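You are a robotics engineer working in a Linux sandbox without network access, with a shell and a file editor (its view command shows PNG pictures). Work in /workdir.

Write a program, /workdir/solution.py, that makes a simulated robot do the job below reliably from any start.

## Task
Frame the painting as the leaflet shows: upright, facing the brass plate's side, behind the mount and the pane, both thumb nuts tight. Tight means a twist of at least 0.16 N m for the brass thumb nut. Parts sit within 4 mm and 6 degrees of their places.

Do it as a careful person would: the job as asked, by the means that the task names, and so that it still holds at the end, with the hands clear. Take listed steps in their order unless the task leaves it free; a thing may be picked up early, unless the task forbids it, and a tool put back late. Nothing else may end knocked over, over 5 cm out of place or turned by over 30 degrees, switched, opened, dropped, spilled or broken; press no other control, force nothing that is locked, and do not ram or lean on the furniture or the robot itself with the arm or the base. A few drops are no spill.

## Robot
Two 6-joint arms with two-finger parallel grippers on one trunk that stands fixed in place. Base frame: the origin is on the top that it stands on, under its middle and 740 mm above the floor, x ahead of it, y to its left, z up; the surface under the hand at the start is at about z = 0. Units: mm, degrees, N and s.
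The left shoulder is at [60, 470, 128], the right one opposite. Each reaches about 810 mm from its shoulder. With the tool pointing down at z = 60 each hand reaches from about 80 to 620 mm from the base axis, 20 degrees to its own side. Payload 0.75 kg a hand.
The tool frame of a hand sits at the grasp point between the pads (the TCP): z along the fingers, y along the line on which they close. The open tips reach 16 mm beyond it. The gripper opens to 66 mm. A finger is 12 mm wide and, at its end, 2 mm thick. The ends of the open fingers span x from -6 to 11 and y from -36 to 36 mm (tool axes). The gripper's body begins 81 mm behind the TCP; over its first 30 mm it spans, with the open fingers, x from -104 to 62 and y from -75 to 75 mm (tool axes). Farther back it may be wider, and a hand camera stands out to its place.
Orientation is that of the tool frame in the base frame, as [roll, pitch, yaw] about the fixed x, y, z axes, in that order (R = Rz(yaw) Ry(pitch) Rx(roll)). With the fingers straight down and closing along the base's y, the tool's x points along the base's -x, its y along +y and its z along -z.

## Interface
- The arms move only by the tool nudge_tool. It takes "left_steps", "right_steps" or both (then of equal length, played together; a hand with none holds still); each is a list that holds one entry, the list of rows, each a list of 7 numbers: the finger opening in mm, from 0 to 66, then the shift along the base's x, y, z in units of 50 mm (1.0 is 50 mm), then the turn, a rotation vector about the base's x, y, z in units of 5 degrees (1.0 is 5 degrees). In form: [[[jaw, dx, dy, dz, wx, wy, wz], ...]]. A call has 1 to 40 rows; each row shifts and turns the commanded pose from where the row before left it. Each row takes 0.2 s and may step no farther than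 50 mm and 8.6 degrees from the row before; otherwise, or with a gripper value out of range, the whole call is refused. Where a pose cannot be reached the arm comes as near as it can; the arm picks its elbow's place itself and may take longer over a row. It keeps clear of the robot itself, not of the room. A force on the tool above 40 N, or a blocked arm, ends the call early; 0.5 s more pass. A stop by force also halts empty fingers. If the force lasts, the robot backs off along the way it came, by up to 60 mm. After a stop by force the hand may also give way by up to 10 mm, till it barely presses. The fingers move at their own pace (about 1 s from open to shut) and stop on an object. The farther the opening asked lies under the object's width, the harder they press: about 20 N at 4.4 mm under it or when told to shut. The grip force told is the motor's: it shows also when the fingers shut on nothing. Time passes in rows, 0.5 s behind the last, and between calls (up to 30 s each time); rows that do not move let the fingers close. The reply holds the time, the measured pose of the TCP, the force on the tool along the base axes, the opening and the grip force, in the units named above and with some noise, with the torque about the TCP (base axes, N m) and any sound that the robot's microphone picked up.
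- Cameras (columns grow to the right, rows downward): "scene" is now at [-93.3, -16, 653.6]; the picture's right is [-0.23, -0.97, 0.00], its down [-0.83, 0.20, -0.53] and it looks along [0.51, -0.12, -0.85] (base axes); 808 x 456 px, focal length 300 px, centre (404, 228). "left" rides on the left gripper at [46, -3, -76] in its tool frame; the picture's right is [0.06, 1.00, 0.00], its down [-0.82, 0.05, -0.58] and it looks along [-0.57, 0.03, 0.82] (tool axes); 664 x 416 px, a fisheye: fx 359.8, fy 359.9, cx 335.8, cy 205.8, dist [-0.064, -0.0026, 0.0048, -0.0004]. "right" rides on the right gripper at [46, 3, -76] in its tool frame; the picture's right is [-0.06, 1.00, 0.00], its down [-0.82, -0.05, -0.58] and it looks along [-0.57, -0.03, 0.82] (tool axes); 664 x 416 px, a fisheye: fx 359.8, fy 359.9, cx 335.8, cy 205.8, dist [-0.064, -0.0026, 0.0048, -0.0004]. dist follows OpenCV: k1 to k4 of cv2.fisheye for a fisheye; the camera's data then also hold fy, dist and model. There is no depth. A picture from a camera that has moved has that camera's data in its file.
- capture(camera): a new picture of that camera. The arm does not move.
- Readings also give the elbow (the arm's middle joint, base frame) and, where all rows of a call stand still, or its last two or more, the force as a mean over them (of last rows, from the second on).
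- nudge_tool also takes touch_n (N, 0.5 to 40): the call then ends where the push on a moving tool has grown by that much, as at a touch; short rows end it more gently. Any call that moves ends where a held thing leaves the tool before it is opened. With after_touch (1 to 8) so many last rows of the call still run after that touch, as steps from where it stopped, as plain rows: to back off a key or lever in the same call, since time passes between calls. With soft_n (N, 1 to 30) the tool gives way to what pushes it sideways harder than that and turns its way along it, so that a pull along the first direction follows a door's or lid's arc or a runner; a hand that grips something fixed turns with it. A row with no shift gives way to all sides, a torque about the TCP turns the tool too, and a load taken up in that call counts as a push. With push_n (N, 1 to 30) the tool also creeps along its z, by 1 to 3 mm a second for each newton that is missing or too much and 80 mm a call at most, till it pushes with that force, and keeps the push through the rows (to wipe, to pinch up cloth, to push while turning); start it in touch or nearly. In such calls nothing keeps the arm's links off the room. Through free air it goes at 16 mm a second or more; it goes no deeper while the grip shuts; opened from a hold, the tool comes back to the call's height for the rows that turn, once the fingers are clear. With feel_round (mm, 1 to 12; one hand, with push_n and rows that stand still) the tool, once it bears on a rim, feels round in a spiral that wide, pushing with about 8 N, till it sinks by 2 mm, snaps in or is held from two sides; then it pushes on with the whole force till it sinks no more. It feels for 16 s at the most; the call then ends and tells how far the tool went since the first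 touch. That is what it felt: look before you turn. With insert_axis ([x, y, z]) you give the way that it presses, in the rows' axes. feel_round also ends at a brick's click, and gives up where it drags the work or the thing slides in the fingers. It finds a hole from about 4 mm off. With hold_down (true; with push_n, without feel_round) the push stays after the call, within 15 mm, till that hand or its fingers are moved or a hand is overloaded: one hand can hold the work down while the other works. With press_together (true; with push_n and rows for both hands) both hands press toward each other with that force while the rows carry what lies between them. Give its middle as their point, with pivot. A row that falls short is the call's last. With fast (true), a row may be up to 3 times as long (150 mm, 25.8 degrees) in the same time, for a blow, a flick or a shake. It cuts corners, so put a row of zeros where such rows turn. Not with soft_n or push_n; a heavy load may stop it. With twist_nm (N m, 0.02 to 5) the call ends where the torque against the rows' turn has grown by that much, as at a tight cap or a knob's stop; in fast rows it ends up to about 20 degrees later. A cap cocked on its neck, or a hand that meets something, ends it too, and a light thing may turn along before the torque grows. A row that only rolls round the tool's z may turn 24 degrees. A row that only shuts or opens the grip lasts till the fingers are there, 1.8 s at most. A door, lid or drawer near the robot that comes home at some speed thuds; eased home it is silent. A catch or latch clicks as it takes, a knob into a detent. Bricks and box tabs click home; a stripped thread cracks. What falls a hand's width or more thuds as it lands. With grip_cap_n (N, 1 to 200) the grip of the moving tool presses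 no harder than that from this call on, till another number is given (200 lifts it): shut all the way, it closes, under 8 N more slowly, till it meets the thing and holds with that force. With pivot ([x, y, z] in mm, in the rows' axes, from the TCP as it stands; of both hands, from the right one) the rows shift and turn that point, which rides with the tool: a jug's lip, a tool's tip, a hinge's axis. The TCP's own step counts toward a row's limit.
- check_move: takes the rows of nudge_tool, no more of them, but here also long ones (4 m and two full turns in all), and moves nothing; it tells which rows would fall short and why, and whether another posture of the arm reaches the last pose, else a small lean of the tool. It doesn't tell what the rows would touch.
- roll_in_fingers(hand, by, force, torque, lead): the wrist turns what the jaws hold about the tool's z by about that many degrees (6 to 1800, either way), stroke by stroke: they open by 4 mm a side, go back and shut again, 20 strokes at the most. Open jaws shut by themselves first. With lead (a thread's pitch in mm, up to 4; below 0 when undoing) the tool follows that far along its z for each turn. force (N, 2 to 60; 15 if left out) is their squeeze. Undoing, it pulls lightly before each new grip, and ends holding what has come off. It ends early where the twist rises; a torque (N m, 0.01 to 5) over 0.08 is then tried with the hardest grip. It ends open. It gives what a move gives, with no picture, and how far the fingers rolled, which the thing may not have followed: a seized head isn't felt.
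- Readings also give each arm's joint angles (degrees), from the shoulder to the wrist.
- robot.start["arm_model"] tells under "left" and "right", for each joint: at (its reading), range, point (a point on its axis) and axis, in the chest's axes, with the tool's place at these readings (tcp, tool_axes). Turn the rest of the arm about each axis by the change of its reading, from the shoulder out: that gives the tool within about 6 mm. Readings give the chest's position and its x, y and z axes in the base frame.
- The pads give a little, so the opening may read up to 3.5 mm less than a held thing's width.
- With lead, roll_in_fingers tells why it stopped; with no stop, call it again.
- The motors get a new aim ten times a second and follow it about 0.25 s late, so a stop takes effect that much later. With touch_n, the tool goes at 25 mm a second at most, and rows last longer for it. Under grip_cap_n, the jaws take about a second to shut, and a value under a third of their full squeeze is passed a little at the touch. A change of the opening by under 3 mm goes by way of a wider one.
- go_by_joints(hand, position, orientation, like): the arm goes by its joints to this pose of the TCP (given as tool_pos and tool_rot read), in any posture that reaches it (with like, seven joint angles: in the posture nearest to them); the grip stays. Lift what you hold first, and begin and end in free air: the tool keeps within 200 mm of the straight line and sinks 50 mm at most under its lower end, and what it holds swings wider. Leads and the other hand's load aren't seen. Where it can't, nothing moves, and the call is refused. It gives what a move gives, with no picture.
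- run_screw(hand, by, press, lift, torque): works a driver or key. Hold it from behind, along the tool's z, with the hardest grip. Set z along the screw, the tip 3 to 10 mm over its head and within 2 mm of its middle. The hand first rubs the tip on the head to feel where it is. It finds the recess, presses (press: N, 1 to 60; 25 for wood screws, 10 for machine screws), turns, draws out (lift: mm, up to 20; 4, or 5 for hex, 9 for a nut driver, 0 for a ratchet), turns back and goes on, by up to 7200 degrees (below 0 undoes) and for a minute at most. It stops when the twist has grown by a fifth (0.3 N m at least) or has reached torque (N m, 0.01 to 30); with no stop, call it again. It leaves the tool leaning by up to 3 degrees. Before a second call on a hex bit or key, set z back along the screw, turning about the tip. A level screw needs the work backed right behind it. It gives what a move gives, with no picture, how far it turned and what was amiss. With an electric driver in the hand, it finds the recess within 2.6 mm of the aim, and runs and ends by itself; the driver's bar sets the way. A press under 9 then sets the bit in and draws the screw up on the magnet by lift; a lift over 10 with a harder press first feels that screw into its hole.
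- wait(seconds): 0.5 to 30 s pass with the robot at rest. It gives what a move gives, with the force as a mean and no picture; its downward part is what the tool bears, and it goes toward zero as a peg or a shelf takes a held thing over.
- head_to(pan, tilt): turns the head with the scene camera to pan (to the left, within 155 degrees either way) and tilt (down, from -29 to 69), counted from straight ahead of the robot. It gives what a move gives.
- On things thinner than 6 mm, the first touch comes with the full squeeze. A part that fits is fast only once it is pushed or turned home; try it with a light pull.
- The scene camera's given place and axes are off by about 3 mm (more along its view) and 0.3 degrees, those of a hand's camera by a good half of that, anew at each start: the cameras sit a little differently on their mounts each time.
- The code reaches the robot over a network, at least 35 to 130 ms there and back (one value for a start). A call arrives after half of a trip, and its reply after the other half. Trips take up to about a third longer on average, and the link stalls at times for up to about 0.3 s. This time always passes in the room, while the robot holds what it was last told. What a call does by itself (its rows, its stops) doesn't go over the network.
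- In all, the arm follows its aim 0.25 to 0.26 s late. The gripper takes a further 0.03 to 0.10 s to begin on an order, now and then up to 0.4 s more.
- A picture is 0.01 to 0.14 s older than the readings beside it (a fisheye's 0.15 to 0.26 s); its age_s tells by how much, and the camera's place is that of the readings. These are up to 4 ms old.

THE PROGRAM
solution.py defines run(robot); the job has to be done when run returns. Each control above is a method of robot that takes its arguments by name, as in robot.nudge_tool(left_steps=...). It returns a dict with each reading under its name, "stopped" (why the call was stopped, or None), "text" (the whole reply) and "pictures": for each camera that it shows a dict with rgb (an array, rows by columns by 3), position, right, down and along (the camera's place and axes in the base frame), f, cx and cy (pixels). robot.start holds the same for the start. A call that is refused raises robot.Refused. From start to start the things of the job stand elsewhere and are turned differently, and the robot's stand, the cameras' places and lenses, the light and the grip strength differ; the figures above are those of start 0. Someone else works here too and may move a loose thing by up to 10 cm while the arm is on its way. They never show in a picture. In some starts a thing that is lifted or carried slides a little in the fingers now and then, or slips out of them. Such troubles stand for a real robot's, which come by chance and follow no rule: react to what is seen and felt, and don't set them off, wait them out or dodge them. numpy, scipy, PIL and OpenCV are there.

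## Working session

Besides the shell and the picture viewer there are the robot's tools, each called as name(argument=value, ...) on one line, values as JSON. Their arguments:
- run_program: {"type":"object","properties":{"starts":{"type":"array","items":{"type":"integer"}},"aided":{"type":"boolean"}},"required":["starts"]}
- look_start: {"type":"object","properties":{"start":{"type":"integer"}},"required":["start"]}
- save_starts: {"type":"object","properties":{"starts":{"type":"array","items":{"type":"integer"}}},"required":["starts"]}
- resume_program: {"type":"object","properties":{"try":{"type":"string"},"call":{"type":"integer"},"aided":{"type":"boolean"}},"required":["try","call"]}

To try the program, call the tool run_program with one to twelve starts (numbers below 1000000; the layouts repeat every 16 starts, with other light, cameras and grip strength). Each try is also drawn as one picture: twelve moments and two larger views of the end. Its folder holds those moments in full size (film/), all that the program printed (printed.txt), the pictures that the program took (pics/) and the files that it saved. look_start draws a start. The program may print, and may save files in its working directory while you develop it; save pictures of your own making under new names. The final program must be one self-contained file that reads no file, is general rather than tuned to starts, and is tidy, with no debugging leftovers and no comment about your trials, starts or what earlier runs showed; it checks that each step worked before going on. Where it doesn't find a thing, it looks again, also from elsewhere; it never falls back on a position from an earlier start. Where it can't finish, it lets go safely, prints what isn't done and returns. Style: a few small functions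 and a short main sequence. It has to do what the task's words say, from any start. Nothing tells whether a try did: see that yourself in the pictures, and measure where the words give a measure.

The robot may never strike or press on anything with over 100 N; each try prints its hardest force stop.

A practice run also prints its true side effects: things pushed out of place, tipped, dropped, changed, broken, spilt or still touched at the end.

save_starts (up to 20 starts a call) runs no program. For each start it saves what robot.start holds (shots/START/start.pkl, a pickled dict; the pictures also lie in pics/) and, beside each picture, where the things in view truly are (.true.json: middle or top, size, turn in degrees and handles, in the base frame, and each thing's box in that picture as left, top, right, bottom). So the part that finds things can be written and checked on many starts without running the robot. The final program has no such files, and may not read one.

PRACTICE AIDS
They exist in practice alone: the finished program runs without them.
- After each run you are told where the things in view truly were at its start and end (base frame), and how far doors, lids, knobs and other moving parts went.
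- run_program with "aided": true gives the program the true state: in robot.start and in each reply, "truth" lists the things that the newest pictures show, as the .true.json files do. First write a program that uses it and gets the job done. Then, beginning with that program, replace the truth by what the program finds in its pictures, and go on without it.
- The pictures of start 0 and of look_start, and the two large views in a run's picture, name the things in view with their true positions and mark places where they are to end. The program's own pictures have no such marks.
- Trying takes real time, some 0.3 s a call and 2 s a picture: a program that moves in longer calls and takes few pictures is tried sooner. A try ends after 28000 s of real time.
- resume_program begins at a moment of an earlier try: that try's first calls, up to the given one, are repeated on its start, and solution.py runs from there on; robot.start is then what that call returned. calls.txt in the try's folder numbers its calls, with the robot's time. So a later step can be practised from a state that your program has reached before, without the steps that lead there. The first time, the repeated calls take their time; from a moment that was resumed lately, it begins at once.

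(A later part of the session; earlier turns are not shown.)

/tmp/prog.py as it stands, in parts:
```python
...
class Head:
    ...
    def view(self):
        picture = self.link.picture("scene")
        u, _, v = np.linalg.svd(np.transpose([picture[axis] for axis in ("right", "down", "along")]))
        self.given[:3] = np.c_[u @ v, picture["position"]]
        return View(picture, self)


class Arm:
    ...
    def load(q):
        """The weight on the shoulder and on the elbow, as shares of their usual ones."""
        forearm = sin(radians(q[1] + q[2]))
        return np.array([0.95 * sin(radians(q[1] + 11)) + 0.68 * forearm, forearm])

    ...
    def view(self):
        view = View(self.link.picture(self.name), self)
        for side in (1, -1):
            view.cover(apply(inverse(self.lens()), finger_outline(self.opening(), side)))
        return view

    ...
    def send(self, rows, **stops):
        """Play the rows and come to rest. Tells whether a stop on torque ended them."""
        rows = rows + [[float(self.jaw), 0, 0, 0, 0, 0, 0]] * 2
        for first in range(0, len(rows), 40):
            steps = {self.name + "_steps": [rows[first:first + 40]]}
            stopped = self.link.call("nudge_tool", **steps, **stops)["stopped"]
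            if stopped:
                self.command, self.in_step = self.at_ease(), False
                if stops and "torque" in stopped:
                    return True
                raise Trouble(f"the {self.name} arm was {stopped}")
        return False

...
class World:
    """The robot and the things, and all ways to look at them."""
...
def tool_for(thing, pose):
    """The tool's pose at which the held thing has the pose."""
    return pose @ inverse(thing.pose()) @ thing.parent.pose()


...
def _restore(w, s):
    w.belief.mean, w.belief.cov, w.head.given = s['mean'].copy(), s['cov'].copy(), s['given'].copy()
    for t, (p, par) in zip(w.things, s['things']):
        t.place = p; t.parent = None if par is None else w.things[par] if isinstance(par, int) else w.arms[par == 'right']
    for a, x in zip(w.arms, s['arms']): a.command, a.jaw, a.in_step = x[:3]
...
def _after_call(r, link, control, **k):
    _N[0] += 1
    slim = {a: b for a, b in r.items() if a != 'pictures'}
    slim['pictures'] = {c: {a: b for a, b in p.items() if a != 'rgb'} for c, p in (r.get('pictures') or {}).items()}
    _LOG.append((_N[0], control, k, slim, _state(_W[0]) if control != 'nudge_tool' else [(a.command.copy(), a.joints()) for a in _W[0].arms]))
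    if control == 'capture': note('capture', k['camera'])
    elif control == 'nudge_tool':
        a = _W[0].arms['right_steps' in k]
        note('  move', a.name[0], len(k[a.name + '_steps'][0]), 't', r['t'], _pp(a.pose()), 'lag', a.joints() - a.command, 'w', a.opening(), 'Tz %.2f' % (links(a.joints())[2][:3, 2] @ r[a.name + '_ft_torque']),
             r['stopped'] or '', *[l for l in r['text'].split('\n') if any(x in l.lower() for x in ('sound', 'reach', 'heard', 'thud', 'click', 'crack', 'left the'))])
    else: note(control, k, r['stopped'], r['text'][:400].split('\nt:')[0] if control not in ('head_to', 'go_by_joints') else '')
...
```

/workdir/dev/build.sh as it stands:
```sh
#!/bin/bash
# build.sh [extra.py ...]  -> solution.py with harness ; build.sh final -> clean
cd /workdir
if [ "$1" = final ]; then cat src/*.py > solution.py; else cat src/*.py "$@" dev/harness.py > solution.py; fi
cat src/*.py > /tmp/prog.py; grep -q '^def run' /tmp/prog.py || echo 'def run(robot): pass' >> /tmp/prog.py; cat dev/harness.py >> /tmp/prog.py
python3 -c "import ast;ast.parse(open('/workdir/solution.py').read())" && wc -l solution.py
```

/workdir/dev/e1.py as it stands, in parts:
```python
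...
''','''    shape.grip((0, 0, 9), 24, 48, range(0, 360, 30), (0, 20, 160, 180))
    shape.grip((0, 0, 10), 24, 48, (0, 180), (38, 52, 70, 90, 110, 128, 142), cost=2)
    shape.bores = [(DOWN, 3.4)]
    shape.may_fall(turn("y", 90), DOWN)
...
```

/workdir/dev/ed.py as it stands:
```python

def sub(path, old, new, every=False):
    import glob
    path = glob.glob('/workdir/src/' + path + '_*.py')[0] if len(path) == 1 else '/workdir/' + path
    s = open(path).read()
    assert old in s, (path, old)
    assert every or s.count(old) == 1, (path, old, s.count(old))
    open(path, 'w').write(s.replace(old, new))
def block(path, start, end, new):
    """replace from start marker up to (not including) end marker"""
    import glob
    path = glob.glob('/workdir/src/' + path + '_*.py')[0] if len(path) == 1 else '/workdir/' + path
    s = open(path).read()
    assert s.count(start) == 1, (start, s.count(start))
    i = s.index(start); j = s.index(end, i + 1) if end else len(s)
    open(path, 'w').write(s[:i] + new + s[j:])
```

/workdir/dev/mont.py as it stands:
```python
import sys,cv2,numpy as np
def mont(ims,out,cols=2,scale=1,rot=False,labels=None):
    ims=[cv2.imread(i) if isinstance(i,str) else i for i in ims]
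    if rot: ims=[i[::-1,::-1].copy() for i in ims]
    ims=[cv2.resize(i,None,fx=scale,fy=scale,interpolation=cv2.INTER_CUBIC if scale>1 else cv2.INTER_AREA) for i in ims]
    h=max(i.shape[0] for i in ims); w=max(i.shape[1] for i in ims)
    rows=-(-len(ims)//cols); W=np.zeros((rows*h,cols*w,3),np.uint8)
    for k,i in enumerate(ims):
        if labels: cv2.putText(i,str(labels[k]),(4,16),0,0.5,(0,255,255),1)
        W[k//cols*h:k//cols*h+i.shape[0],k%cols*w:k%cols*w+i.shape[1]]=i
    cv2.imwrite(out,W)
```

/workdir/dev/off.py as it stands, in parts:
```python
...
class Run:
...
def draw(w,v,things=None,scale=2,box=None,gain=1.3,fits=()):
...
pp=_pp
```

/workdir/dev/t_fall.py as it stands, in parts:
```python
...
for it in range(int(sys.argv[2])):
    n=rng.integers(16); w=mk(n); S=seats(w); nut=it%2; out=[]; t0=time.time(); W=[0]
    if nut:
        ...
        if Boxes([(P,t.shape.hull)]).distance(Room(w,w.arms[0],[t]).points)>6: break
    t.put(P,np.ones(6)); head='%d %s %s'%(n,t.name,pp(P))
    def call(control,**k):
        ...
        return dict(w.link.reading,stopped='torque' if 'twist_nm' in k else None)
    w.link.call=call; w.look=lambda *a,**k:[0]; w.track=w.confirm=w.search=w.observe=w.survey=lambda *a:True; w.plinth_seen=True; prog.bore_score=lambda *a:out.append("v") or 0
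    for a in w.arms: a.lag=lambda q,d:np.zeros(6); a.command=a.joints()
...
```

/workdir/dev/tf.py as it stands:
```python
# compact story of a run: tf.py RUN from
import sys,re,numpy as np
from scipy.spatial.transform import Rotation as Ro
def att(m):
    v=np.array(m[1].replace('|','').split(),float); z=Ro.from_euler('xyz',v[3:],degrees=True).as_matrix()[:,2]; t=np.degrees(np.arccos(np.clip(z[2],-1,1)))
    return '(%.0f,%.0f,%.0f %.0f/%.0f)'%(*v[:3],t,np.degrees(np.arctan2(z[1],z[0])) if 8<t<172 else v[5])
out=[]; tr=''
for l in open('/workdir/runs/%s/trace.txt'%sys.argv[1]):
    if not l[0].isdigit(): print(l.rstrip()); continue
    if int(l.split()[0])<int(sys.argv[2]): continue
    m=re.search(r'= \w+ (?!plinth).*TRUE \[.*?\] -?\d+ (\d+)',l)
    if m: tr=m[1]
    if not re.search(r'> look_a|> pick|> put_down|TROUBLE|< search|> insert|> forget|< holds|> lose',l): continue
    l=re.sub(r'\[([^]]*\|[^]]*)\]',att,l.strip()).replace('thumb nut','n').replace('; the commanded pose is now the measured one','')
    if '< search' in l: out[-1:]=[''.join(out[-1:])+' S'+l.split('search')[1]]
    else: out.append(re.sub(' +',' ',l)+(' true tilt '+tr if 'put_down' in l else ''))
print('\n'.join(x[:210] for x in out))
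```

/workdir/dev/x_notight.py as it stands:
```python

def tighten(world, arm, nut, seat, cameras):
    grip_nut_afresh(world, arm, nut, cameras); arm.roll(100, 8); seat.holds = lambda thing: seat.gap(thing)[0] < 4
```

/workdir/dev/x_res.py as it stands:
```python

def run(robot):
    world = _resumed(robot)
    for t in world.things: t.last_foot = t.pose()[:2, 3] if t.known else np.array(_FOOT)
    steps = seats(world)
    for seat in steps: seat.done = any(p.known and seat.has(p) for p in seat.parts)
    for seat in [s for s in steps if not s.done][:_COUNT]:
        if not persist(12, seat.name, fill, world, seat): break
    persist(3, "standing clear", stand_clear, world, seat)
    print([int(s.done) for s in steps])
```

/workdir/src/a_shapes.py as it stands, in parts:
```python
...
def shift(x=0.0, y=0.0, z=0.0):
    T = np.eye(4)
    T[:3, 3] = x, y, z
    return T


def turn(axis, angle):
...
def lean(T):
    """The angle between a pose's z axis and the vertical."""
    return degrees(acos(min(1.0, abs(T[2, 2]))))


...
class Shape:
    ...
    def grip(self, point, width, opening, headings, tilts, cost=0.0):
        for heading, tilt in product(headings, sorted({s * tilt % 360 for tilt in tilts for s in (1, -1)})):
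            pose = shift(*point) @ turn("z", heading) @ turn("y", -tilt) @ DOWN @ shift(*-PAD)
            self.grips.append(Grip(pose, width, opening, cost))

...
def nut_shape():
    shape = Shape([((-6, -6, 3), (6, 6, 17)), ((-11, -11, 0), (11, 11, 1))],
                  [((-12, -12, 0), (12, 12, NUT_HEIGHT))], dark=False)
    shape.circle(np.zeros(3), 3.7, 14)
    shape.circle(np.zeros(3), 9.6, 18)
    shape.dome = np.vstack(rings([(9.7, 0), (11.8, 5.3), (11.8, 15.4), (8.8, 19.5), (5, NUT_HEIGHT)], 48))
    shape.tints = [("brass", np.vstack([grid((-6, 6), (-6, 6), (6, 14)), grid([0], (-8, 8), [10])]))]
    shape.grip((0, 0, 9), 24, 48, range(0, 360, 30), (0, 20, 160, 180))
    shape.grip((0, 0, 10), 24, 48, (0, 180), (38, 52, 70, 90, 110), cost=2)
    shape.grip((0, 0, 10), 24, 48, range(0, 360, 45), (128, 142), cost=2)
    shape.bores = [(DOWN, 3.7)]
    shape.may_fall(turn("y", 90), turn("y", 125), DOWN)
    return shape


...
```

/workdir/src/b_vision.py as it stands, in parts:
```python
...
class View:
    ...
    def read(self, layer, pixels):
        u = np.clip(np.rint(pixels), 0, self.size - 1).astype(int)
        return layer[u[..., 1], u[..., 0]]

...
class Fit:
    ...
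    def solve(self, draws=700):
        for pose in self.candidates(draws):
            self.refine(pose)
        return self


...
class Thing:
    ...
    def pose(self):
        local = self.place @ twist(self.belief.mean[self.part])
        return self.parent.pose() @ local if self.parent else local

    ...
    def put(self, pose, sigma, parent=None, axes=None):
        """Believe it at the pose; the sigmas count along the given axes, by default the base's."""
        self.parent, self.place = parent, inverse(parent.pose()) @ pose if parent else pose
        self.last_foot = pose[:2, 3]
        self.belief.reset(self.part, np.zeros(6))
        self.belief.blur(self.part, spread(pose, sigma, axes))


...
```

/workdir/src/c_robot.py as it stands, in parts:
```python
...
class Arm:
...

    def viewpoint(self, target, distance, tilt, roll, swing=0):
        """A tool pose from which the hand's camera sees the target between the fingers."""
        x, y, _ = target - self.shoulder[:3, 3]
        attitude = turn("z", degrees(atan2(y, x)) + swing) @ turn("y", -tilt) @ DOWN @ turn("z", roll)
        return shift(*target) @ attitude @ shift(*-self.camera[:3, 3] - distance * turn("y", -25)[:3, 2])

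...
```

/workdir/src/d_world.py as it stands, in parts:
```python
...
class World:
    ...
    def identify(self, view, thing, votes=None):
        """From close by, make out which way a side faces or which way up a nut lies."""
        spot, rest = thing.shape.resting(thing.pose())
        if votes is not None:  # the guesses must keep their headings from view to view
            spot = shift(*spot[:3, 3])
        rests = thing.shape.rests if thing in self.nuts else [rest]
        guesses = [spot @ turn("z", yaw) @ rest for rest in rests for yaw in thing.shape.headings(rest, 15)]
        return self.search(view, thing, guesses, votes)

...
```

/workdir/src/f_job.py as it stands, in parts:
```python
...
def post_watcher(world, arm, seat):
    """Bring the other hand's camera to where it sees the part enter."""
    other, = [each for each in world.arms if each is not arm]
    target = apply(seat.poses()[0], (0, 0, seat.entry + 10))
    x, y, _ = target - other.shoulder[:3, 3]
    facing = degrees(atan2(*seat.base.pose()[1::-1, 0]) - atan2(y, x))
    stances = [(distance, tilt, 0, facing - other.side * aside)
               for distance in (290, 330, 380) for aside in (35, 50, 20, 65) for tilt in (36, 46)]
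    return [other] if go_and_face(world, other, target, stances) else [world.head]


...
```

```bash
cd /workdir/dev && python3 - <<'E'
from ed import *
sub('a','''    shape.grip((0, 0, 10), 24, 48, (0, 180), (38, 52, 70, 90, 110), cost=2)
    shape.grip((0, 0, 10), 24, 48, range(0, 360, 45), (128, 142), cost=2)
''','''    shape.grip((0, 0, 10), 24, 48, (0, 180), (38, 52, 70, 90, 110, 128, 142), cost=2)
''')
sub('c','''    def viewpoint(self''','''    def bearing(self, point):
        return degrees(atan2(*(point - self.shoulder[:3, 3])[1::-1]))

    def viewpoint(self''')
sub('c','''        x, y, _ = target - self.shoulder[:3, 3]
        attitude = turn("z", degrees(atan2(y, x)) + swing)''','''        attitude = turn("z", self.bearing(target) + swing)''')
sub('f','''    x, y, _ = target - other.shoulder[:3, 3]
    facing = degrees(atan2(*seat.base.pose()[1::-1, 0]) - atan2(y, x))
''','''    facing = degrees(atan2(*seat.base.pose()[1::-1, 0])) - other.bearing(target)
''')
sub('d','''        if votes is not None:  # the guesses must keep their headings from view to view
            spot = shift(*spot[:3, 3])
''','''        if votes is not None:  # the same headings in all views, counted from the arm's own
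            spot = shift(*spot[:3, 3]) @ turn("z", view.camera.bearing(spot[:3, 3]))
''')
s=open('t_fall.py').read()
s=s.replace("    t.put(P,np.ones(6)); head","    if nut and lean(P)<10: P=shift(*P[:2,3])@turn('z',w.arms[int(P[1,3]<0)].bearing(P[:3,3]))@rest\n    t.put(P,np.ones(6)); head").replace("nut=it%2","nut=int(it%4>0)")
open('t_fall.py','w').write(s)
E
cd .. && dev/build.sh dev/x_state.py dev/x_res.py dev/x_notight.py && cd dev && (timeout 500 python3 t_fall.py 1 12 > /tmp/a.txt & timeout 500 python3 t_fall.py 2 12 >/tmp/b.txt; wait); cat /tmp/a.txt /tmp/b.txt | sed -E 's/\.[0-9]//g; s/thumb //' | cut -c1-170
```

```text
1958 solution.py
7 side [207 -91 16 | 51 -90 0] r25 >65(133,-22,1) l0 OK 2s
13 side [146 -134 17 | -90 0 -66] r0 >0(182,-136,0) r35 >55(132,-137,1) r0 OK 7sTraceback (most recent call last):
  File "/workdir/dev/t_fall.py", line 32, in <module>
    if fill(w,seat): out.append('OK'); break
       ~~~~^^^^^^^^
  File "/tmp/prog.py", line 1772, in fill
    look_at_fallen(world, part)
    ~~~~~~~~~~~~~~^^^^^^^^^^^^^
  File "/tmp/prog.py", line 1349, in look_at_fallen
    if not (is_nut and world.identify(view, thing, votes)):
                       ~~~~~~~~~~~~~~^^^^^^^^^^^^^^^^^^^^
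  File "/tmp/prog.py", line 1171, in identify
    spot = shift(*spot[:3, 3]) @ turn("z", view.camera.bearing(spot[:3, 3]))
                                           ^^^^^^^^^^^
AttributeError: 'int' object has no attribute 'camera'
Traceback (most recent call last):
  File "/workdir/dev/t_fall.py", line 32, in <module>
    if fill(w,seat): out.append('OK'); break
       ~~~~^^^^^^^^
  File "/tmp/prog.py", line 1772, in fill
    look_at_fallen(world, part)
    ~~~~~~~~~~~~~~^^^^^^^^^^^^^
  File "/tmp/prog.py", line 1349, in look_at_fallen
    if not (is_nut and world.identify(view, thing, votes)):
                       ~~~~~~~~~~~~~~^^^^^^^^^^^^^^^^^^^^
  File "/tmp/prog.py", line 1171, in identify
    spot = shift(*spot[:3, 3]) @ turn("z", view.camera.bearing(spot[:3, 3]))
                                           ^^^^^^^^^^^
AttributeError: 'int' object has no attribute 'camera'
```

```bash
cd /workdir/dev && sed -i 's/prog.bore_score=lambda \*a:out.append("v") or 0/w.identify=lambda *a:(len(a)>2 and out.append("v")) or 1/' t_fall.py && (timeout 500 python3 t_fall.py 1 12 > /tmp/a.txt & timeout 500 python3 t_fall.py 2 12 >/tmp/b.txt; wait); cat /tmp/a.txt /tmp/b.txt | sed -E 's/\.[0-9]//g; s/thumb //; s/v v v/V/g' | cut -c1-170
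```

```text
7 side [207 -91 16 | 51 -90 0] r25 >65(133,-22,1) l0 OK 2s
3 nut [163 -291 18 | 180 55 118] v v r15 >20(299,-185,0) V r20 >20(325,-211,0) V r52 >38(210,-180,1) r0 >0(130,20,1) l0 OK 15s
10 nut [361 -221 11 | 88 90 0] V r52 >38(210,-180,1) r0 >0(130,20,1) l0 OK 8s
13 nut [246 -347 21 | -180 0 -146] V r38 >52(280,-180,0) V r0 >0(285,-131,0) V r52 >38(170,-140,1) r0 OK 8s
15 side [223 -199 17 | -90 0 73] r35 >55(253,-178,1) r0 OK 2s
0 nut [416 -459 11 | -174 90 0] V r0 >0(419,-225,0) V r52 >38(210,-180,1) r0 OK 5s
11 nut [194 -348 21 | -180 0 -137] v v r38 >52(401,-295,0) V r0 >0(410,-250,0) V r52 >38(250,-220,1) r0 OK 9s
11 nut [368 -332 21 | -180 0 -156] V r0 >0(410,-260,-1) V r52 >38(259,-225,0) V r38 >52(410,-300,1) r0 OK 8s
6 side [138 -89 17 | -90 0 -169] r35 >55(213,-138,1) r20 OK 3s
0 nut [126 -224 18 | 180 55 126] V r15 >20(245,-211,0) V r38 >52(410,-220,1) r0 OK 4s
10 nut [369 -224 18 | 180 55 3] V r15 >20(339,-265,0) V r38 >52(330,-140,1) r0 >0(130,-20,1) l0 OK 9s
13 nut [229 -530 11 | 64 90 0] v v r38 >52(290,-180,1) r0 >0(130,-20,1) l0 OK 10s
13 side [146 -134 17 | -90 0 -66] r0 >0(182,-136,0) r35 >55(132,-137,1) r0 OK 6s
5 nut [368 -300 21 | 180 0 -151] V r0 >0(410,-220,-1) V r52 >38(365,-331,0) V r38 >52(330,-140,1) r0 >0(130,-20,1) l0 OK 12s
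8 nut [182 -236 18 | 180 55 22] V r15 >20(290,-290,0) V r52 >38(330,-300,1) r0 OK 5s
11 nut [312 -388 21 | -180 0 -162] V r38 >52(401,-295,0) V r0 >0(410,-250,0) v v r52 >38(250,-220,1) r0 >0(130,-20,1) l0 OK 13s
14 side [175 -226 8 | -141 90 0] r25 >65(128,-137,1) l20 OK 3s
5 nut [334 -211 18 | 180 55 140] V r15 >20(339,-265,0) V r38 >52(330,-140,1) r0 >0(130,-20,1) l0 OK 9s
15 nut [203 -334 21 | -180 0 -136] v v r38 >52(361,-295,0) V r0 >0(325,-171,0) V r52 >38(330,-340,1) r0 >0(130,-20,1) l0 OK 14s
1 nut [245 -312 18 | 180 55 125] V r15 >20(370,-330,0) V r0 >0(285,-91,0) V r52 >38(210,-180,1) r0 >0(130,-20,1) l0 OK 13s
10 side [351 -131 8 | 146 90 0] r25 >65(248,-97,1) r20 OK 3s
8 nut [176 -301 18 | 180 55 40] v v r15 >20(290,-290,0) V r52 >38(330,-300,1) r0 OK 5s
14 nut [179 -343 21 | -180 0 -133] v v r38 >52(295,-189,0) V r0 >0(139,-95,0) V r52 >38(290,-220,1) r0 OK 11s
8 nut [183 -296 21 | 180 0 -125] V r38 >52(175,-149,0) V r38 >52(170,-140,1) r0 >0(130,-20,1) l0 OK 11s
```

resume_program(try="014_start30", call=293, aided=true)

```text
start 30: the program ran to its end; ended at 1234 s after 280 calls; force stops 0; side effects: none; picture: runs/022_start30/film.png
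truly, at the start (base frame, mm): grooved frame side middle [173.0, -84.0, 52.0], turned -5.0 degrees; grooved frame side middle [180.0, -235.0, 52.0], turned 56.0 degrees; wheat field painting middle [164.0, 305.0, 65.0], turned -98.0 degrees; cream window mount middle [273.0, 289.0, 65.0], turned -98.0 degrees; clear pane middle [219.0, 297.0, 65.0], turned -98.0 degrees; frame top rail middle [299.0, -253.0, 11.0], turned 71.0 degrees; brass thumb nut middle [147.0, -367.0, 11.0], turned -129.0 degrees; brass thumb nut middle [357.0, -404.0, 11.0], turned -93.0 degrees; slate plinth middle [280.0, 0.0, 83.0], turned -90.0 degrees; slotted block middle [219.0, 297.0, 15.0], turned -98.0 degrees; leaflet middle [498.0, -391.0, 133.0], turned -91.0 degrees
truly, at the end (base frame, mm): grooved frame side middle [279.0, 84.0, 88.0], turned 89.0 degrees; grooved frame side middle [280.0, -82.0, 88.0], turned -90.0 degrees; wheat field painting middle [289.0, 1.0, 87.0], turned -90.0 degrees; cream window mount middle [280.0, 2.0, 87.0], turned -90.0 degrees; clear pane middle [270.0, 2.0, 87.0], turned -90.0 degrees; frame top rail middle [280.0, 1.0, 146.0], turned 90.0 degrees; brass thumb nut middle [280.0, -85.0, 172.0], turned -105.0 degrees; brass thumb nut middle [279.0, 87.0, 172.0], turned -10.0 degrees; leaflet middle [498.0, -391.0, 133.0], turned -91.0 degrees; slotted block middle [219.0, 297.0, 15.0], turned -98.0 degrees
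[1, 1, 1, 1, 1, 1, 1, 1]
calls 573 cpu 108 troubles 0
```

```bash
cd /workdir && cat dev/resume.py && awk '$1>=36 && $1<=51' runs/014_start13/trace.txt | sed 's/lag \[[^]]*\]//' | cut -c1-150; awk '$1>=320 && $1<=328' runs/014_start19/trace.txt | grep -E "move|capture|head_to|go_by" | cut -c1-60
```

```text
# resume.py RUN CALL > x_state.py : embeds the world's state at that (non-move) call
import sys,pickle,base64,zlib
log={e[0]:e for e in pickle.load(open(f'/workdir/runs/{sys.argv[1]}/log.pkl','rb'))}; n=int(sys.argv[2]); s=log[n][4]
s['reading']=None
print(f'''
def _resumed(robot):
    import base64, zlib, pickle
    world = World(robot); _restore(world, pickle.loads(zlib.decompress(base64.b64decode({base64.b64encode(zlib.compress(pickle.dumps(s)))!r})))); _N[0] = {n}
    return world
''')
36   move r 3 t 92.80 [153.6 -236.2 95.1 | -180.0 9.9 113.1]  w 58.10 Tz 0.00 
37   move r 3 t 94.00 [153.5 -236.4 94.8 | -180.0 9.9 113.1]  w 58.10 Tz -0.01 
38   move r 3 t 95.20 [153.4 -236.7 94.6 | -180.0 10.0 113.1]  w 58.10 Tz 0.03 
39   move r 3 t 96.80 [153.6 -237.2 93.5 | -179.9 9.9 113.6]  w 33.30 Tz -0.03 
40   move r 8 t 99.00 [153.0 -236.9 126.3 | -179.8 9.8 113.6]  w 33.30 Tz -0.00 
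41 capture right
42 capture scene
42    = True plinth0[225.1 51.6 -0.1 | 0.0 0.0 -0.0] mid [225.1  51.6   9.9] TRUE [230.0, 50.0, 83.0] -90 0 Q r.00 h.87 r.00 h.87 h.87 r.00
42     fits r6:0.88 h3:0.85 h4:0.68 h5:0.67 h6:0.91 h7:0.88
42    = True side8[150.3 -232.8 32.8 | 0.5 -0.6 113.3] mid [ 152.5 -236.8   84.8] TRUE [158.0, -237.0, 85.0] 113 0 inhand [20.5 -0.3 91.2 | -179.7 10.
42 < pick None side8[150.3 -232.8 32.8 | 0.5 -0.6 113.3]
42 > insert  side8[150.3 -232.8 32.8 | 0.5 -0.6 113.3] right side 0
43   move r 33 t 102.30 [154.8 -227.6 250.4 | -179.2 8.8 118.8]  w 0.00 Tz 0.01 stopped in row 9 (right hand): the held thing left the tool; the comma
43 TROUBLE the right arm was stopped in row 9 (right hand): the held thing left the tool; the commanded pose is now the measured one
43 > fill  right side
43 > free_hands  right side
43 > forget side8[150.4 -222.7 157.1 | 1.0 -1.6 118.5]
43 < forget None side8
44   move r 3 t 103.70 [154.6 -228.6 249.8 | -179.1 8.9 118.4]  w 11.90 Tz -0.05 
45   move r 8 t 105.90 [151.1 -226.1 292.3 | -179.4 8.7 118.5]  w 11.90 Tz 0.02 
45 < free_hands None
46 go_by_joints {'hand': 'right', 'position': [156.34467706562145, -217.2555077000454, 295.5719115551586], 'orientation': [178.8807222666689, 7.636979
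47   move r 20 t 111.30 [259.4 -487.0 303.2 | 180.0 -0.2 174.8]  w 11.90 Tz 0.05 
48 head_to {'pan': 0, 'tilt': 55} None 
49 capture scene
49     fits h0:0.87
49    = True plinth0[225.2 51.7 -0.1 | 0.0 0.0 -0.0] mid [225.2  51.7   9.9] Q h.87 h.87
49    confirm True plinth 0.69
49     fits h1:0.73
49    = True leaflet1[412.8 -322.7 0.5 | -0.0 0.1 -1.1] mid [ 509.3 -324.5   16.8] TRUE [510.0, -326.0, 133.0] -91 0 Q h.73 h.73
49    confirm True leaflet 0.93
49     fits h2:0.89
49    = True block2[355.2 336.1 -0.1 | 0.0 0.0 -29.2] mid [355.2 336.1  14.9] TRUE [360.0, 333.0, 15.0] -119 0 Q h.89 h.89
49    confirm True block 
49     fits h6:0.92
49    = True top rail6[295.4 -184.6 -0.3 | -0.0 0.0 -168.4] mid [ 295.4 -184.6   10.2] TRUE [301.0, -187.0, 11.0] -78 0 Q h.92 h.92
49    confirm True top rail 0.92
49     fits h7:0.89
49    = True side7[134.0 -132.1 -0.0 | -0.0 0.0 -167.6] mid [ 137.9 -131.3   52. ] TRUE [143.0, -132.0, 52.0] -167 0 Q h.89 h.89
49    confirm True side 0.68
49     fits h9:0.81
49    = True thumb nut9[244.0 -500.3 -0.0 | -0.0 -0.0 -46.7] mid [ 244.  -500.3   10.5] TRUE [250.0, -503.0, 11.0] 119 0 Q h.81 h.82
49    confirm True thumb nut 1.00
49     fits h10:0.77
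49    = True thumb nut10[279.0 -357.3 -0.0 | 0.0 -0.0 42.0] mid [ 279.  -357.3   10.5] TRUE [285.0, -359.0, 11.0] -91 0 Q h.77 h.77
49    confirm True thumb nut 1.00
49 > search   side8
49 < search None side8
49 > choose  right side
49 < choose (0.54 right grip[-4.9 0.0 94.5 | 180.0 10.0 -0.0] 0)
49 > pick  right side7[133.9 -132.2 -0.0 | -0.0 0.0 -167.6] grip[-4.9 0.0 94.5 | 180.0 10.0 -0.0] 35
50   move r 27 t 120.70 [129.5 -132.9 150.7 | 180.0 9.9 -167.9]  w 65.30 Tz -0.00 
51 capture right
51    = True plinth0[225.2 51.7 -0.1 | 0.0 0.0 -0.0] mid [225.2  51.7   9.9] TRUE [230.0, 50.0, 83.0] -90 0 Q r.83 r.83
51     fits r6:0.79
51 > search   side7[133.8 -132.4 -0.0 | -0.0 -0.0 -167.7] ([133.9 -132.2 -0.0 | -0.0 0.0 -167.6] [134.3 -133.2 -0.0 | -0.0 0.0 -152.6] [134.9 -134.0 -
51 < search q0.59 side7[133.7 -132.8 -0.1 | 0.0 -0.0 -167.2]
320 capture scene
321   move r 36 t 625.20 [133.2 56.5 183.0 | -179.7 -19.4 12
322   move r 3 t 626.90 [132.7 56.8 187.4 | -179.6 -19.5 120
323   move r 8 t 629.10 [139.5 46.3 227.3 | -179.3 -19.2 119
324 go_by_joints {'hand': 'right', 'position': [141.52371980
325   move r 34 t 637.30 [260.5 -487.3 303.0 | -179.9 0.0 17
326 head_to {'pan': 0, 'tilt': 55} None 
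327 capture scene
328 head_to {'pan': -20, 'tilt': 62} None 
```

```bash
cd /workdir/dev && cat > resume.py <<'E'
# resume.py RUN:CALL:footx:footy:count ... > x_state.py : embeds the world's states at these (non-move) calls, chosen by the robot's time
import sys,pickle,base64,zlib
S=[]
for a in sys.argv[1:]:
    r,n,x,y,c=a.split(':'); log={e[0]:e for e in pickle.load(open(f'/workdir/runs/{r}/log.pkl','rb'))}; s=log[int(n)][4]
    t=s['reading']['t']; s['reading']=None; S.append((t,s,int(n),(float(x),float(y)),int(c)))
print(f'''
def _resumed(robot):
    import base64, zlib, pickle
    global _FOOT, _COUNT
    S = pickle.loads(zlib.decompress(base64.b64decode({base64.b64encode(zlib.compress(pickle.dumps(S)))!r})))
    _, s, _N[0], _FOOT, _COUNT = min(S, key=lambda e: abs(e[0] - robot.start['t']))
    world = World(robot); _restore(world, s)
    return world
''')
E
sed -i 's/else np.array(_FOOT)/else np.array(_FOOT); t.strayed = not t.known/' x_res.py
python3 resume.py 014_start13:48:150:-233:2 014_start19:326:191:-398:1 > x_state.py && cd .. && dev/build.sh dev/x_state.py dev/x_res.py dev/x_notight.py
```

```text
1959 solution.py
```

resume_program(try="014_start13", call=48, aided=true)

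```text
start 13: the program ran to its end; ended at 546 s after 218 calls; force stops 0; side effects: none; picture: runs/023_start13/film.png
truly, at the start (base frame, mm): grooved frame side middle [143.0, -132.0, 52.0], turned -167.0 degrees; grooved frame side middle [159.0, -237.0, 52.0], turned 113.0 degrees; wheat field painting middle [312.0, 360.0, 65.0], turned -119.0 degrees; cream window mount middle [408.0, 306.0, 65.0], turned -119.0 degrees; clear pane middle [360.0, 333.0, 65.0], turned -119.0 degrees; frame top rail middle [301.0, -187.0, 11.0], turned -78.0 degrees; brass thumb nut middle [285.0, -359.0, 11.0], turned -91.0 degrees; brass thumb nut middle [250.0, -503.0, 11.0], turned 119.0 degrees; slotted block middle [360.0, 333.0, 15.0], turned -119.0 degrees; slate plinth middle [230.0, 50.0, 83.0], turned -90.0 degrees; leaflet middle [510.0, -326.0, 133.0], turned -91.0 degrees
truly, at the end (base frame, mm): grooved frame side middle [230.0, -33.0, 88.0], turned -90.0 degrees; grooved frame side middle [230.0, 133.0, 88.0], turned 90.0 degrees; wheat field painting middle [312.0, 360.0, 65.0], turned -119.0 degrees; cream window mount middle [408.0, 306.0, 65.0], turned -119.0 degrees; clear pane middle [360.0, 333.0, 65.0], turned -119.0 degrees; frame top rail middle [301.0, -186.0, 11.0], turned -79.0 degrees; brass thumb nut middle [285.0, -359.0, 11.0], turned -91.0 degrees; brass thumb nut middle [250.0, -503.0, 11.0], turned 119.0 degrees; slotted block middle [360.0, 333.0, 15.0], turned -119.0 degrees; leaflet middle [510.0, -326.0, 133.0], turned -91.0 degrees
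left side: the side is not where it was
left side: the side is not where it was
[1, 1, 0, 0, 0, 0, 0, 0]
calls 266 cpu 67 troubles 2
```

resume_program(try="014_start19", call=326, aided=true)

```text
start 19: the program ran to its end; ended at 1038 s after 176 calls; force stops 0; side effects: none; picture: runs/024_start19/film.png
truly, at the start (base frame, mm): grooved frame side middle [203.0, -187.0, 52.0], turned 155.0 degrees; grooved frame side middle [126.0, -151.0, 52.0], turned 17.0 degrees; wheat field painting middle [167.0, 294.0, 65.0], turned -121.0 degrees; cream window mount middle [261.0, 237.0, 65.0], turned -121.0 degrees; clear pane middle [214.0, 265.0, 65.0], turned -121.0 degrees; frame top rail middle [346.0, -315.0, 11.0], turned 105.0 degrees; brass thumb nut middle [201.0, -321.0, 11.0], turned -80.0 degrees; brass thumb nut middle [191.0, -397.0, 11.0], turned 104.0 degrees; slate plinth middle [280.0, 0.0, 83.0], turned -90.0 degrees; slotted block middle [214.0, 265.0, 15.0], turned -121.0 degrees; leaflet middle [525.0, -235.0, 133.0], turned -89.0 degrees
truly, at the end (base frame, mm): grooved frame side middle [281.0, -82.0, 88.0], turned -90.0 degrees; grooved frame side middle [281.0, 83.0, 88.0], turned 91.0 degrees; wheat field painting middle [290.0, 0.0, 87.0], turned -90.0 degrees; cream window mount middle [281.0, 1.0, 87.0], turned -90.0 degrees; clear pane middle [271.0, 0.0, 87.0], turned -90.0 degrees; frame top rail middle [281.0, 1.0, 146.0], turned 90.0 degrees; brass thumb nut middle [281.0, -86.0, 172.0], turned 142.0 degrees; brass thumb nut middle [280.0, 86.0, 172.0], turned -41.0 degrees; slotted block middle [214.0, 266.0, 15.0], turned -121.0 degrees; leaflet middle [525.0, -235.0, 133.0], turned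 -89.0 degrees
left thumb nut: the left arm has no free way
left thumb nut: the left arm has no free way
left thumb nut: the left arm has no free way
[1, 1, 1, 1, 1, 1, 1, 1]
calls 502 cpu 62 troubles 3
```

```bash
cd /workdir && python3 dev/tf.py 023_start13 0; python3 dev/tf.py 024_start19 0
```

```text
 S q0.92 side8(120,-243,17 90/-157)
50 > pick right side7(134,-132,-0 0/-168) grip(-5,0,94 170/-180) 35 S q0.58 side7(133,-133,-0 0/-167)
59 > insert side7(133,-132,34 0/-167) right side 0
83 < holds True side7(225,-36,36 0/-90)
87 > look_at_fallen side8(120,-244,17 90/-157) S q0.59 side8(119,-244,17 90/-158)
90 > pick right side8(119,-244,17 90/-158) grip(-4,-5,80 125/90) 35
109 > put_down side8(118,-251,68 89/-161) (210,-184,0 0/-90) true tilt 89
129 > forget side8(199,-194,0 0/-91) S q0.60 side8(193,-242,8 90/23)
129 > look_at_fallen side8(193,-242,8 90/23) S None side8(193,-242,8 90/23)
132 > pick right side8(193,-242,8 90/23) grip(-13,0,56 90/0) 35
134 > forget side8(194,-242,8 90/23)
134 TROUBLE the side is not where it was S q0.62 side8(189,-239,16 90/28)
137 > look_at_fallen side8(189,-239,16 90/28) S None side8(189,-239,16 90/28)
140 > pick right side8(189,-239,16 90/28) grip(5,-0,56 90/180) 35
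159 > put_down side8(188,-240,58 76/31) (222,-140,16 90/-180) true tilt 76
179 > look_at_fallen side8(218,-146,16 90/178) S q0.77 side8(219,-146,16 90/179)
182 > pick right side8(219,-146,16 90/179) grip(5,0,90 144/180) 35
196 > put_down side8(221,-148,50 89/180) (174,-182,0 0/-30) true tilt 90
209 > pick right side8(171,-180,-0 0/-31) grip(-11,0,90 144/-0) 35 S q0.67 side8(165,-177,-0 0/150)
211 TROUBLE the side is not where it was
214 > pick right side8(164,-177,-0 0/150) grip(-6,0,94 144/0) 35 S q0.72 side8(164,-176,-0 0/150)
226 > insert side8(163,-178,34 0/150) left side 0
264 < holds True side8(226,138,36 0/90)
 S None n9 S None n9 S q0.74 n9(-41,88,12 90/-108)
334 > look_at_fallen n9(-41,88,12 90/-108) S q0.61 n9(-44,79,21 180/79) S q0.55 n9(-44,79,21 180/72) S q0.68 n9(-45,76,21 180/70)
341 > pick left n9(-45,76,21 180/70) grip(6,-3,2 20/150) 35
351 > put_down n9(-44,80,55 179/70) (370,260,21 180/-120) true tilt 180
351 TROUBLE the left arm has no free way
354 > put_down n9(-44,79,88 178/70) (130,180,21 180/-150) true tilt 179
354 TROUBLE the left arm has no free way
357 > put_down n9(-42,79,122 178/70) (130,180,21 180/-150) true tilt 179
357 TROUBLE the left arm has no free way
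360 > put_down n9(-42,79,155 177/70) (130,180,21 180/-150) true tilt 179
374 > look_at_fallen n9(131,179,21 180/-150) S q0.60 n9(131,179,21 180/106) S q0.63 n9(130,179,21 180/102) S q0.74 n9(130,179,21 180/104)
381 > pick left n9(130,179,21 180/104) grip(-8,0,5 38/0) 35
395 > put_down n9(131,178,55 180/103) (450,150,12 90/-90) true tilt 180
408 > look_at_fallen n9(454,152,12 90/-89) S q0.69 n9(453,151,12 90/-88) S q0.72 n9(454,150,12 90/-89) S q0.66 n9(454,150,12 90/-91)
415 > pick left n9(454,150,12 90/-91) grip(-9,0,6 90/-0) 35
424 > put_down n9(456,151,49 90/-91) (459,265,12 90/-150) true tilt 89
434 > look_at_fallen n9(461,264,12 90/-150) S q0.67 n9(454,260,-0 0/-27) S q0.70 n9(460,263,12 90/-151) S q0.73 n9(460,263,12 90/-148)
441 > pick left n9(460,263,12 90/-148) grip(-5,0,18 128/0) 35
453 > put_down n9(460,262,45 90/-149) (450,140,0 0/-90) true tilt 89
464 > pick left n9(450,140,-0 0/-90) grip(-4,0,18 180/-0) 35 S q0.68 n9(450,142,-0 0/-90)
473 > insert n9(453,141,34 0/-90) left n 0
```

```bash
cd /workdir && awk '$1>=106 && $1<=129' runs/023_start13/trace.txt | grep -E "move|side8|go_by" | sed 's/lag \[[^]]*\]//' | cut -c1-200 | head -30; cd dev; python3 - <<'E'
from off import *
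R=Run('023_start13'); ims=[]
for i in (89,111,131,136):
    w,v=R.view(i); t=w.things[8]
    print([(x['centre'],x['yaw'],x['tilt']) for x in R.log[i][3]['truth'] if 'side' in x['name']])
    ims.append(cv2.resize(draw(w,v,[t],2),(600,376)))
cv2.imwrite('../pics/a.png',np.vstack([np.hstack(ims[:2]),np.hstack(ims[2:])]))
E
```

```text
106   move r 3 t 229.80 [34.0 -282.4 41.1 | -179.7 -34.4 22.0]  w 23.80 Tz 0.04 
107   move r 9 t 232.20 [31.4 -284.3 93.8 | -179.6 -33.4 18.4]  w 23.80 Tz 0.01 
109    = True side8[118.0 -250.9 68.5 | -89.0 -0.1 108.6] mid [  70.  -271.2   69.4] TRUE [76.0, -272.0, 69.0] 109 89 inhand [63.7 -3.9 72.4 | 124.4 -0.2 -90.1] Q r.68 h.72 r.68 h.73 h.72 r.68
109 < pick None side8[118.0 -250.9 68.5 | -89.0 -0.1 108.6]
109 > put_down  side8[118.0 -250.9 68.5 | -89.0 -0.1 108.6] [210.0 -184.0 0.0 | 0.0 0.0 -90.0]
110   move r 35 t 240.60 [173.5 -183.0 146.9 | 179.4 55.6 179.0]  w 23.80 Tz -0.02 
112    = True side8[201.9 -186.1 53.1 | 2.8 0.8 -90.4] mid [ 199.3 -182.8  105.1] TRUE [205.0, -183.0, 106.0] -90 4 inhand [61.3 -3.6 76.1 | 127.3 -0.3 -89.9] Q r.46 h.57 r.77 h.53 h.55 r.62
113   move r 10 t 243.90 [174.0 -184.4 118.0 | -180.0 53.0 179.5]  w 23.80 Tz 0.06 
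114   move r 3 t 245.10 [174.0 -184.8 117.1 | -179.8 53.0 179.7]  w 23.80 Tz 0.01 
115   move r 3 t 246.30 [174.6 -184.9 116.4 | -179.7 53.2 179.7]  w 23.80 Tz 0.00 
116   move r 3 t 247.50 [175.4 -185.3 115.8 | -179.6 53.2 179.7]  w 23.80 Tz -0.00 
117   move r 3 t 248.70 [176.2 -185.9 115.0 | -179.6 53.2 179.7]  w 23.80 Tz -0.00 
118   move r 3 t 249.90 [176.9 -185.8 114.1 | -179.5 53.2 179.8]  w 23.80 Tz 0.04 
119   move r 3 t 251.00 [177.4 -185.6 113.3 | -179.5 53.2 179.7]  w 23.80 Tz 0.02 
120   move r 3 t 252.20 [178.3 -185.6 112.5 | -179.6 53.2 179.7]  w 23.80 Tz 0.02 
121   move r 3 t 253.40 [178.8 -185.4 112.3 | -179.6 53.2 179.6]  w 23.80 Tz 0.05 
122   move r 3 t 254.60 [179.8 -185.0 111.6 | -179.6 53.2 179.7]  w 23.80 Tz -0.01 
123   move r 3 t 255.80 [179.9 -185.1 111.3 | -179.5 53.2 179.7]  w 23.80 Tz 0.01 
124   move r 5 t 257.40 [174.8 -189.5 105.6 | -179.7 53.1 178.9]  w 23.80 Tz 0.02 
125   move r 3 t 258.90 [175.0 -190.1 103.9 | -179.3 53.4 179.1]  w 48.80 Tz 0.00 
126   move r 9 t 261.30 [135.3 -192.5 139.2 | -179.2 54.0 178.6]  w 48.80 Tz -0.01 
126 < put_down None side8[198.9 -194.0 0.0 | 0.0 0.0 -91.1]
127   move r 26 t 267.30 [254.7 -491.4 315.2 | -179.5 0.8 174.7]  w 48.80 Tz 0.06 
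129    = False side8[198.9 -194.0 0.0 | 0.0 0.0 -91.1] mid [ 199. -190.   52.] TRUE [241.0, -217.0, 24.0] 12 78 Q h.39 h.39
129 > forget side8[198.9 -194.0 0.0 | 0.0 0.0 -91.1]
129 < forget None side8
129 > search   side8
129 < search q0.60 side8[193.3 -242.1 8.5 | -3.0 90.0 20.5]
129 > look_at_fallen  side8[193.3 -242.1 8.5 | -3.0 90.0 20.5]
[([230.0, -33.0, 88.0], -90.0, 0), ([79.0, -268.0, 17.0], 113.0, 90)]
[([230.0, -33.0, 88.0], -90.0, 0), ([205.0, -183.0, 106.0], -90.0, 4)]
[([230.0, -33.0, 88.0], -90.0, 0), ([237.0, -212.0, 24.0], 12.0, 78)]Traceback (most recent call last):
  File "<stdin>", line 4, in <module>
  File "/workdir/dev/off.py", line 23, in view
    c=s.log[i][2]['camera']; v=(w.head if c=='scene' else w.arms[c=='right']).view(); v.rgb=s.pic(i)['rgb']; return w,v
      ~~~~~~~~~~~^^^^^^^^^^
KeyError: 'camera'
```

View /workdir/pics/a.png

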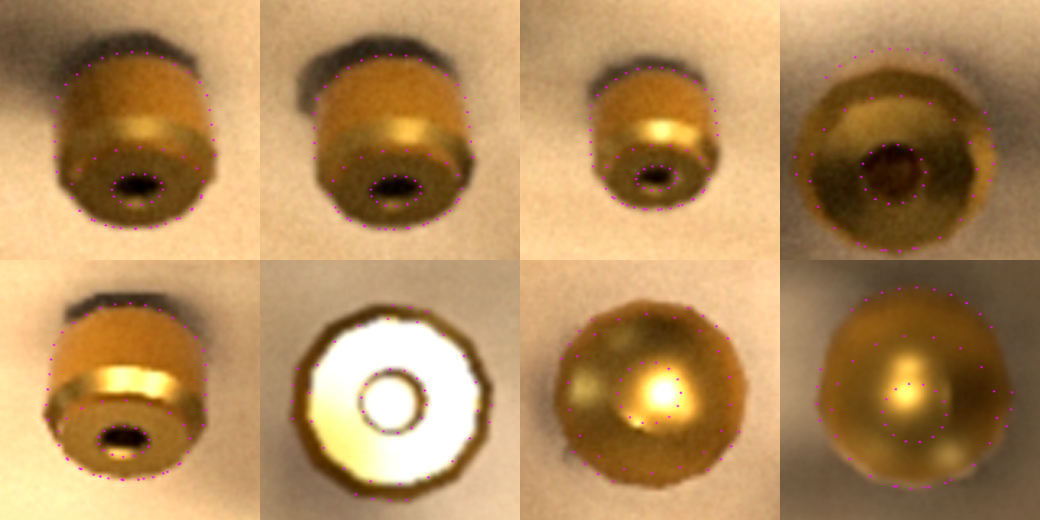

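```bash
cd /workdir/dev; python3 - <<'E'
from off import *
R=Run('023_start13')
for i in (105,106,107,110,113,114,118,123,124,125,126,127):
    c,q=R.log[i][4][1]; print(i,'q',q.round(1),'lag',(q-c).round(1),R.log[i][3]['right_force'],R.log[i][3]['text'].split('\n')[0][:110])
w=R.world(112); a=w.arms[1]; t=w.things[8]
print(a.solve(tool_for(t,shift(210,-184,5)@turn('z',-90))).round(1), pp(tool_for(t,shift(210,-184,5)@turn('z',-90))))
E
ls ../runs/023_start13/film
```

```text
105 q [132.  -10.9 150.6 -39.3  57.9 -46.3] lag [ 3.4 -4.1 -2.2  5.1  5.5 -3.4] [0.6, -0.8, 2.4] t: 228.2
106 q [132.  -10.9 150.6 -39.6  57.8 -45.9] lag [ 3.3 -4.  -2.   4.8  5.4 -3. ] [-1.6, 2.7, 6.2] t: 229.8
107 q [131.5 -20.  144.6 -33.5  70.7 -53.9] lag [ 2.8 -1.1 -2.2  2.9  4.8 -1.1] [-0.5, 2.2, -7.6] t: 232.2
110 q [100.2  -2.4 127.1 -57.   76.9 123.5] lag [ 2.7 -2.4 -0.5  2.2  3.7 -1.8] [1.5, -8.1, -0.7] t: 240.6
113 q [ 99.1   0.1 129.2 -56.2  72.3 125.9] lag [ 2.7 -2.6 -0.7  2.3  3.8 -1.5] [-1.5, 2.7, 2.9] t: 243.9
114 q [ 99.1   0.2 129.3 -56.2  72.2 125.9] lag [ 2.7 -2.7 -0.6  2.3  3.9 -1.6] [-0.8, 2.0, 3.0] t: 245.1
118 q [ 98.6   0.6 129.7 -56.7  71.8 126.4] lag [ 2.3 -2.3 -0.2  1.8  3.4 -1.2] [-0.3, -0.1, 3.1] t: 249.9
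123 q [ 98.    1.1 129.8 -57.1  71.1 126.7] lag [ 1.7 -1.8 -0.1  1.4  2.8 -0.9] [-0.1, -1.0, 3.1] t: 255.8
124 q [ 99.1   1.5 130.6 -56.6  71.3 128.6] lag [ 1.5 -1.8 -0.3  1.5  2.8 -1. ] [-0.9, 1.1, 5.5] t: 257.4
125 q [ 99.1   1.9 130.7 -56.7  71.4 129. ] lag [ 1.5 -1.4 -0.2  1.3  2.8 -0.6] [-0.3, -1.3, 3.0] t: 258.9
126 q [106.9  -1.2 126.4 -51.4  81.6 127. ] lag [ 1.4  0.6 -0.   0.7  2.8 -0.2] [0.7, 0.4, -5.8] t: 261.3
127 q [ -5.6 -28.6 100.5  -1.2 106.1  -2.5] lag [-0.7  0.3 -1.1 -0.6  1.7 -0.5] [2.2, -0.2, -4.8] t: 267.3
[ 97.6   4.5 130.4 -60.8  69.9 130.9] [186.3 -179.9 98.5 | -179.9 55.6 179.9]
00_0s.png
01_41s.png
02_86s.png
03_111s.png
04_134s.png
05_180s.png
06_232s.png
07_268s.png
08_333s.png
09_380s.png
10_460s.png
11_546s.png
```

```bash
cd /workdir/dev; python3 - <<'E'
from off import *
R=Run('023_start13')
for i in range(90,105):
    if R.log[i][1]!='nudge_tool': continue
    c,q=R.log[i][4][1]; print(i,'q',q.round(1),'lag',(q-c).round(1),R.log[i][3]['right_force'],R.log[i][3]['text'].split('\nt:')[0][:230] if not R.log[i][3]['text'].startswith('t:') else '')
import collections,re
C=collections.Counter(); M=[]
for d in sorted(glob.glob('/workdir/runs/01[34]*')+glob.glob('/workdir/runs/02*')):
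    m=[]
    for e in pickle.load(open(d+'/log.pkl','rb')):
        if e[1]=='nudge_tool':
            t=e[3]['text']
            if not t.startswith('t:'): C[re.sub(r'[-\d.]+|left|right','#',t.split('\nt:')[0])[:200]]+=1
            c,q=e[4]['right_steps' in e[2]]
            if not e[3]['stopped']: m.append((abs(q-c)[[0,3,4]].max().round(1),e[0]))
    print(d[-11:],*['%.1f@%d'%x for x in sorted(m)[-2:]],'%.1f'%np.percentile([x[0] for x in m],90),end='; ')
print()
for k,v in C.items(): print(v,k)
E
```

```text
90 q [ -4.6 -28.5 102.   -0.9 104.3  -1.6] lag [ 0.1  0.5  0.4 -0.2 -0.   0.2] [-1.4, 1.2, -6.4] 
91 q [136.8 -15.1 146.8 -34.9  66.2 -48.4] lag [-0.5 -0.4 -0.4  0.5  0.1 -0.7] [0.0, 0.7, 5.2] 
93 q [133.9 -12.5 149.3 -37.7  60.9 -47.1] lag [-0.2 -0.4 -0.4  0.6  0.  -0.9] [-1.8, -0.2, 6.2] 
95 q [131.9 -11.  150.3 -39.3  58.  -46.4] lag [ 3.1 -4.  -2.4  5.   5.4 -3.4] [-0.7, -0.5, 6.5] 
96 q [131.9 -11.1 150.4 -39.3  57.9 -46.4] lag [ 3.3 -4.2 -2.3  5.1  5.5 -3.5] [-1.5, -0.6, 5.1] 
97 q [131.9 -11.  150.4 -39.3  57.9 -46.5] lag [ 3.3 -4.2 -2.3  5.2  5.6 -3.6] [-1.5, 0.0, 4.9] 
98 q [131.9 -11.  150.5 -39.3  57.9 -46.4] lag [ 3.3 -4.2 -2.2  5.2  5.5 -3.5] [-1.8, -1.0, 4.0] 
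99 q [131.9 -11.  150.5 -39.3  57.9 -46.4] lag [ 3.3 -4.2 -2.2  5.1  5.5 -3.5] [-0.8, -0.8, 3.9] 
100 q [131.9 -11.  150.5 -39.3  57.9 -46.5] lag [ 3.3 -4.2 -2.2  5.1  5.5 -3.6] [-0.1, -0.8, 4.4] 
101 q [131.9 -11.  150.6 -39.3  57.8 -46.4] lag [ 3.3 -4.2 -2.2  5.1  5.5 -3.6] [0.3, -0.4, 4.1] 
102 q [131.9 -11.  150.6 -39.3  57.8 -46.4] lag [ 3.3 -4.2 -2.1  5.1  5.4 -3.5] [0.3, -1.6, 3.0] 
103 q [132.  -10.9 150.5 -39.3  58.  -46.3] lag [ 3.4 -4.1 -2.2  5.1  5.6 -3.4] [0.7, -1.3, 3.1] 
104 q [132.  -10.9 150.6 -39.3  57.9 -46.3] lag [ 3.4 -4.1 -2.2  5.1  5.6 -3.4] [-0.1, -0.2, 3.3] 
013_start17 1.1@300 1.2@295 0.5; 013_start18 2.3@160 8.7@76 0.7; 013_start26 4.4@331 4.5@511 0.6; 013_start32 1.0@369 1.0@376 0.6; 013_start38 1.1@308 1.1@317 0.6; 013_start45 0.8@490 0.9@103 0.5; 014_start13 1.1@290 1.2@222 0.6; 014_start15 1.5@76 4.3@307 0.6; 014_start19 47.4@350 47.4@437 0.8; 014_start21 1.2@341 1.6@299 0.6; 014_start23 0.9@82 1.0@312 0.5; 014_start25 4.0@260 7.8@77 0.6; 014_start28 1.3@245 6.3@77 0.7; 014_start30 1.0@111 1.0@471 0.5; 014_start31 1.1@19 1.1@88 0.6; 014_start33 1.2@346 3.7@351 0.7; 014_start34 1.5@392 9.3@82 0.6; 014_start36 11.5@43 21.3@289 0.6; 020_start30 21.8@411 25.3@486 3.6; 021_start30 18.1@485 22.0@392 1.1; 022_start30 9.6@413 13.5@386 1.1; 023_start13 5.6@103 5.6@104 3.9; 024_start19 11.7@474 43.3@342 0.9; 
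```

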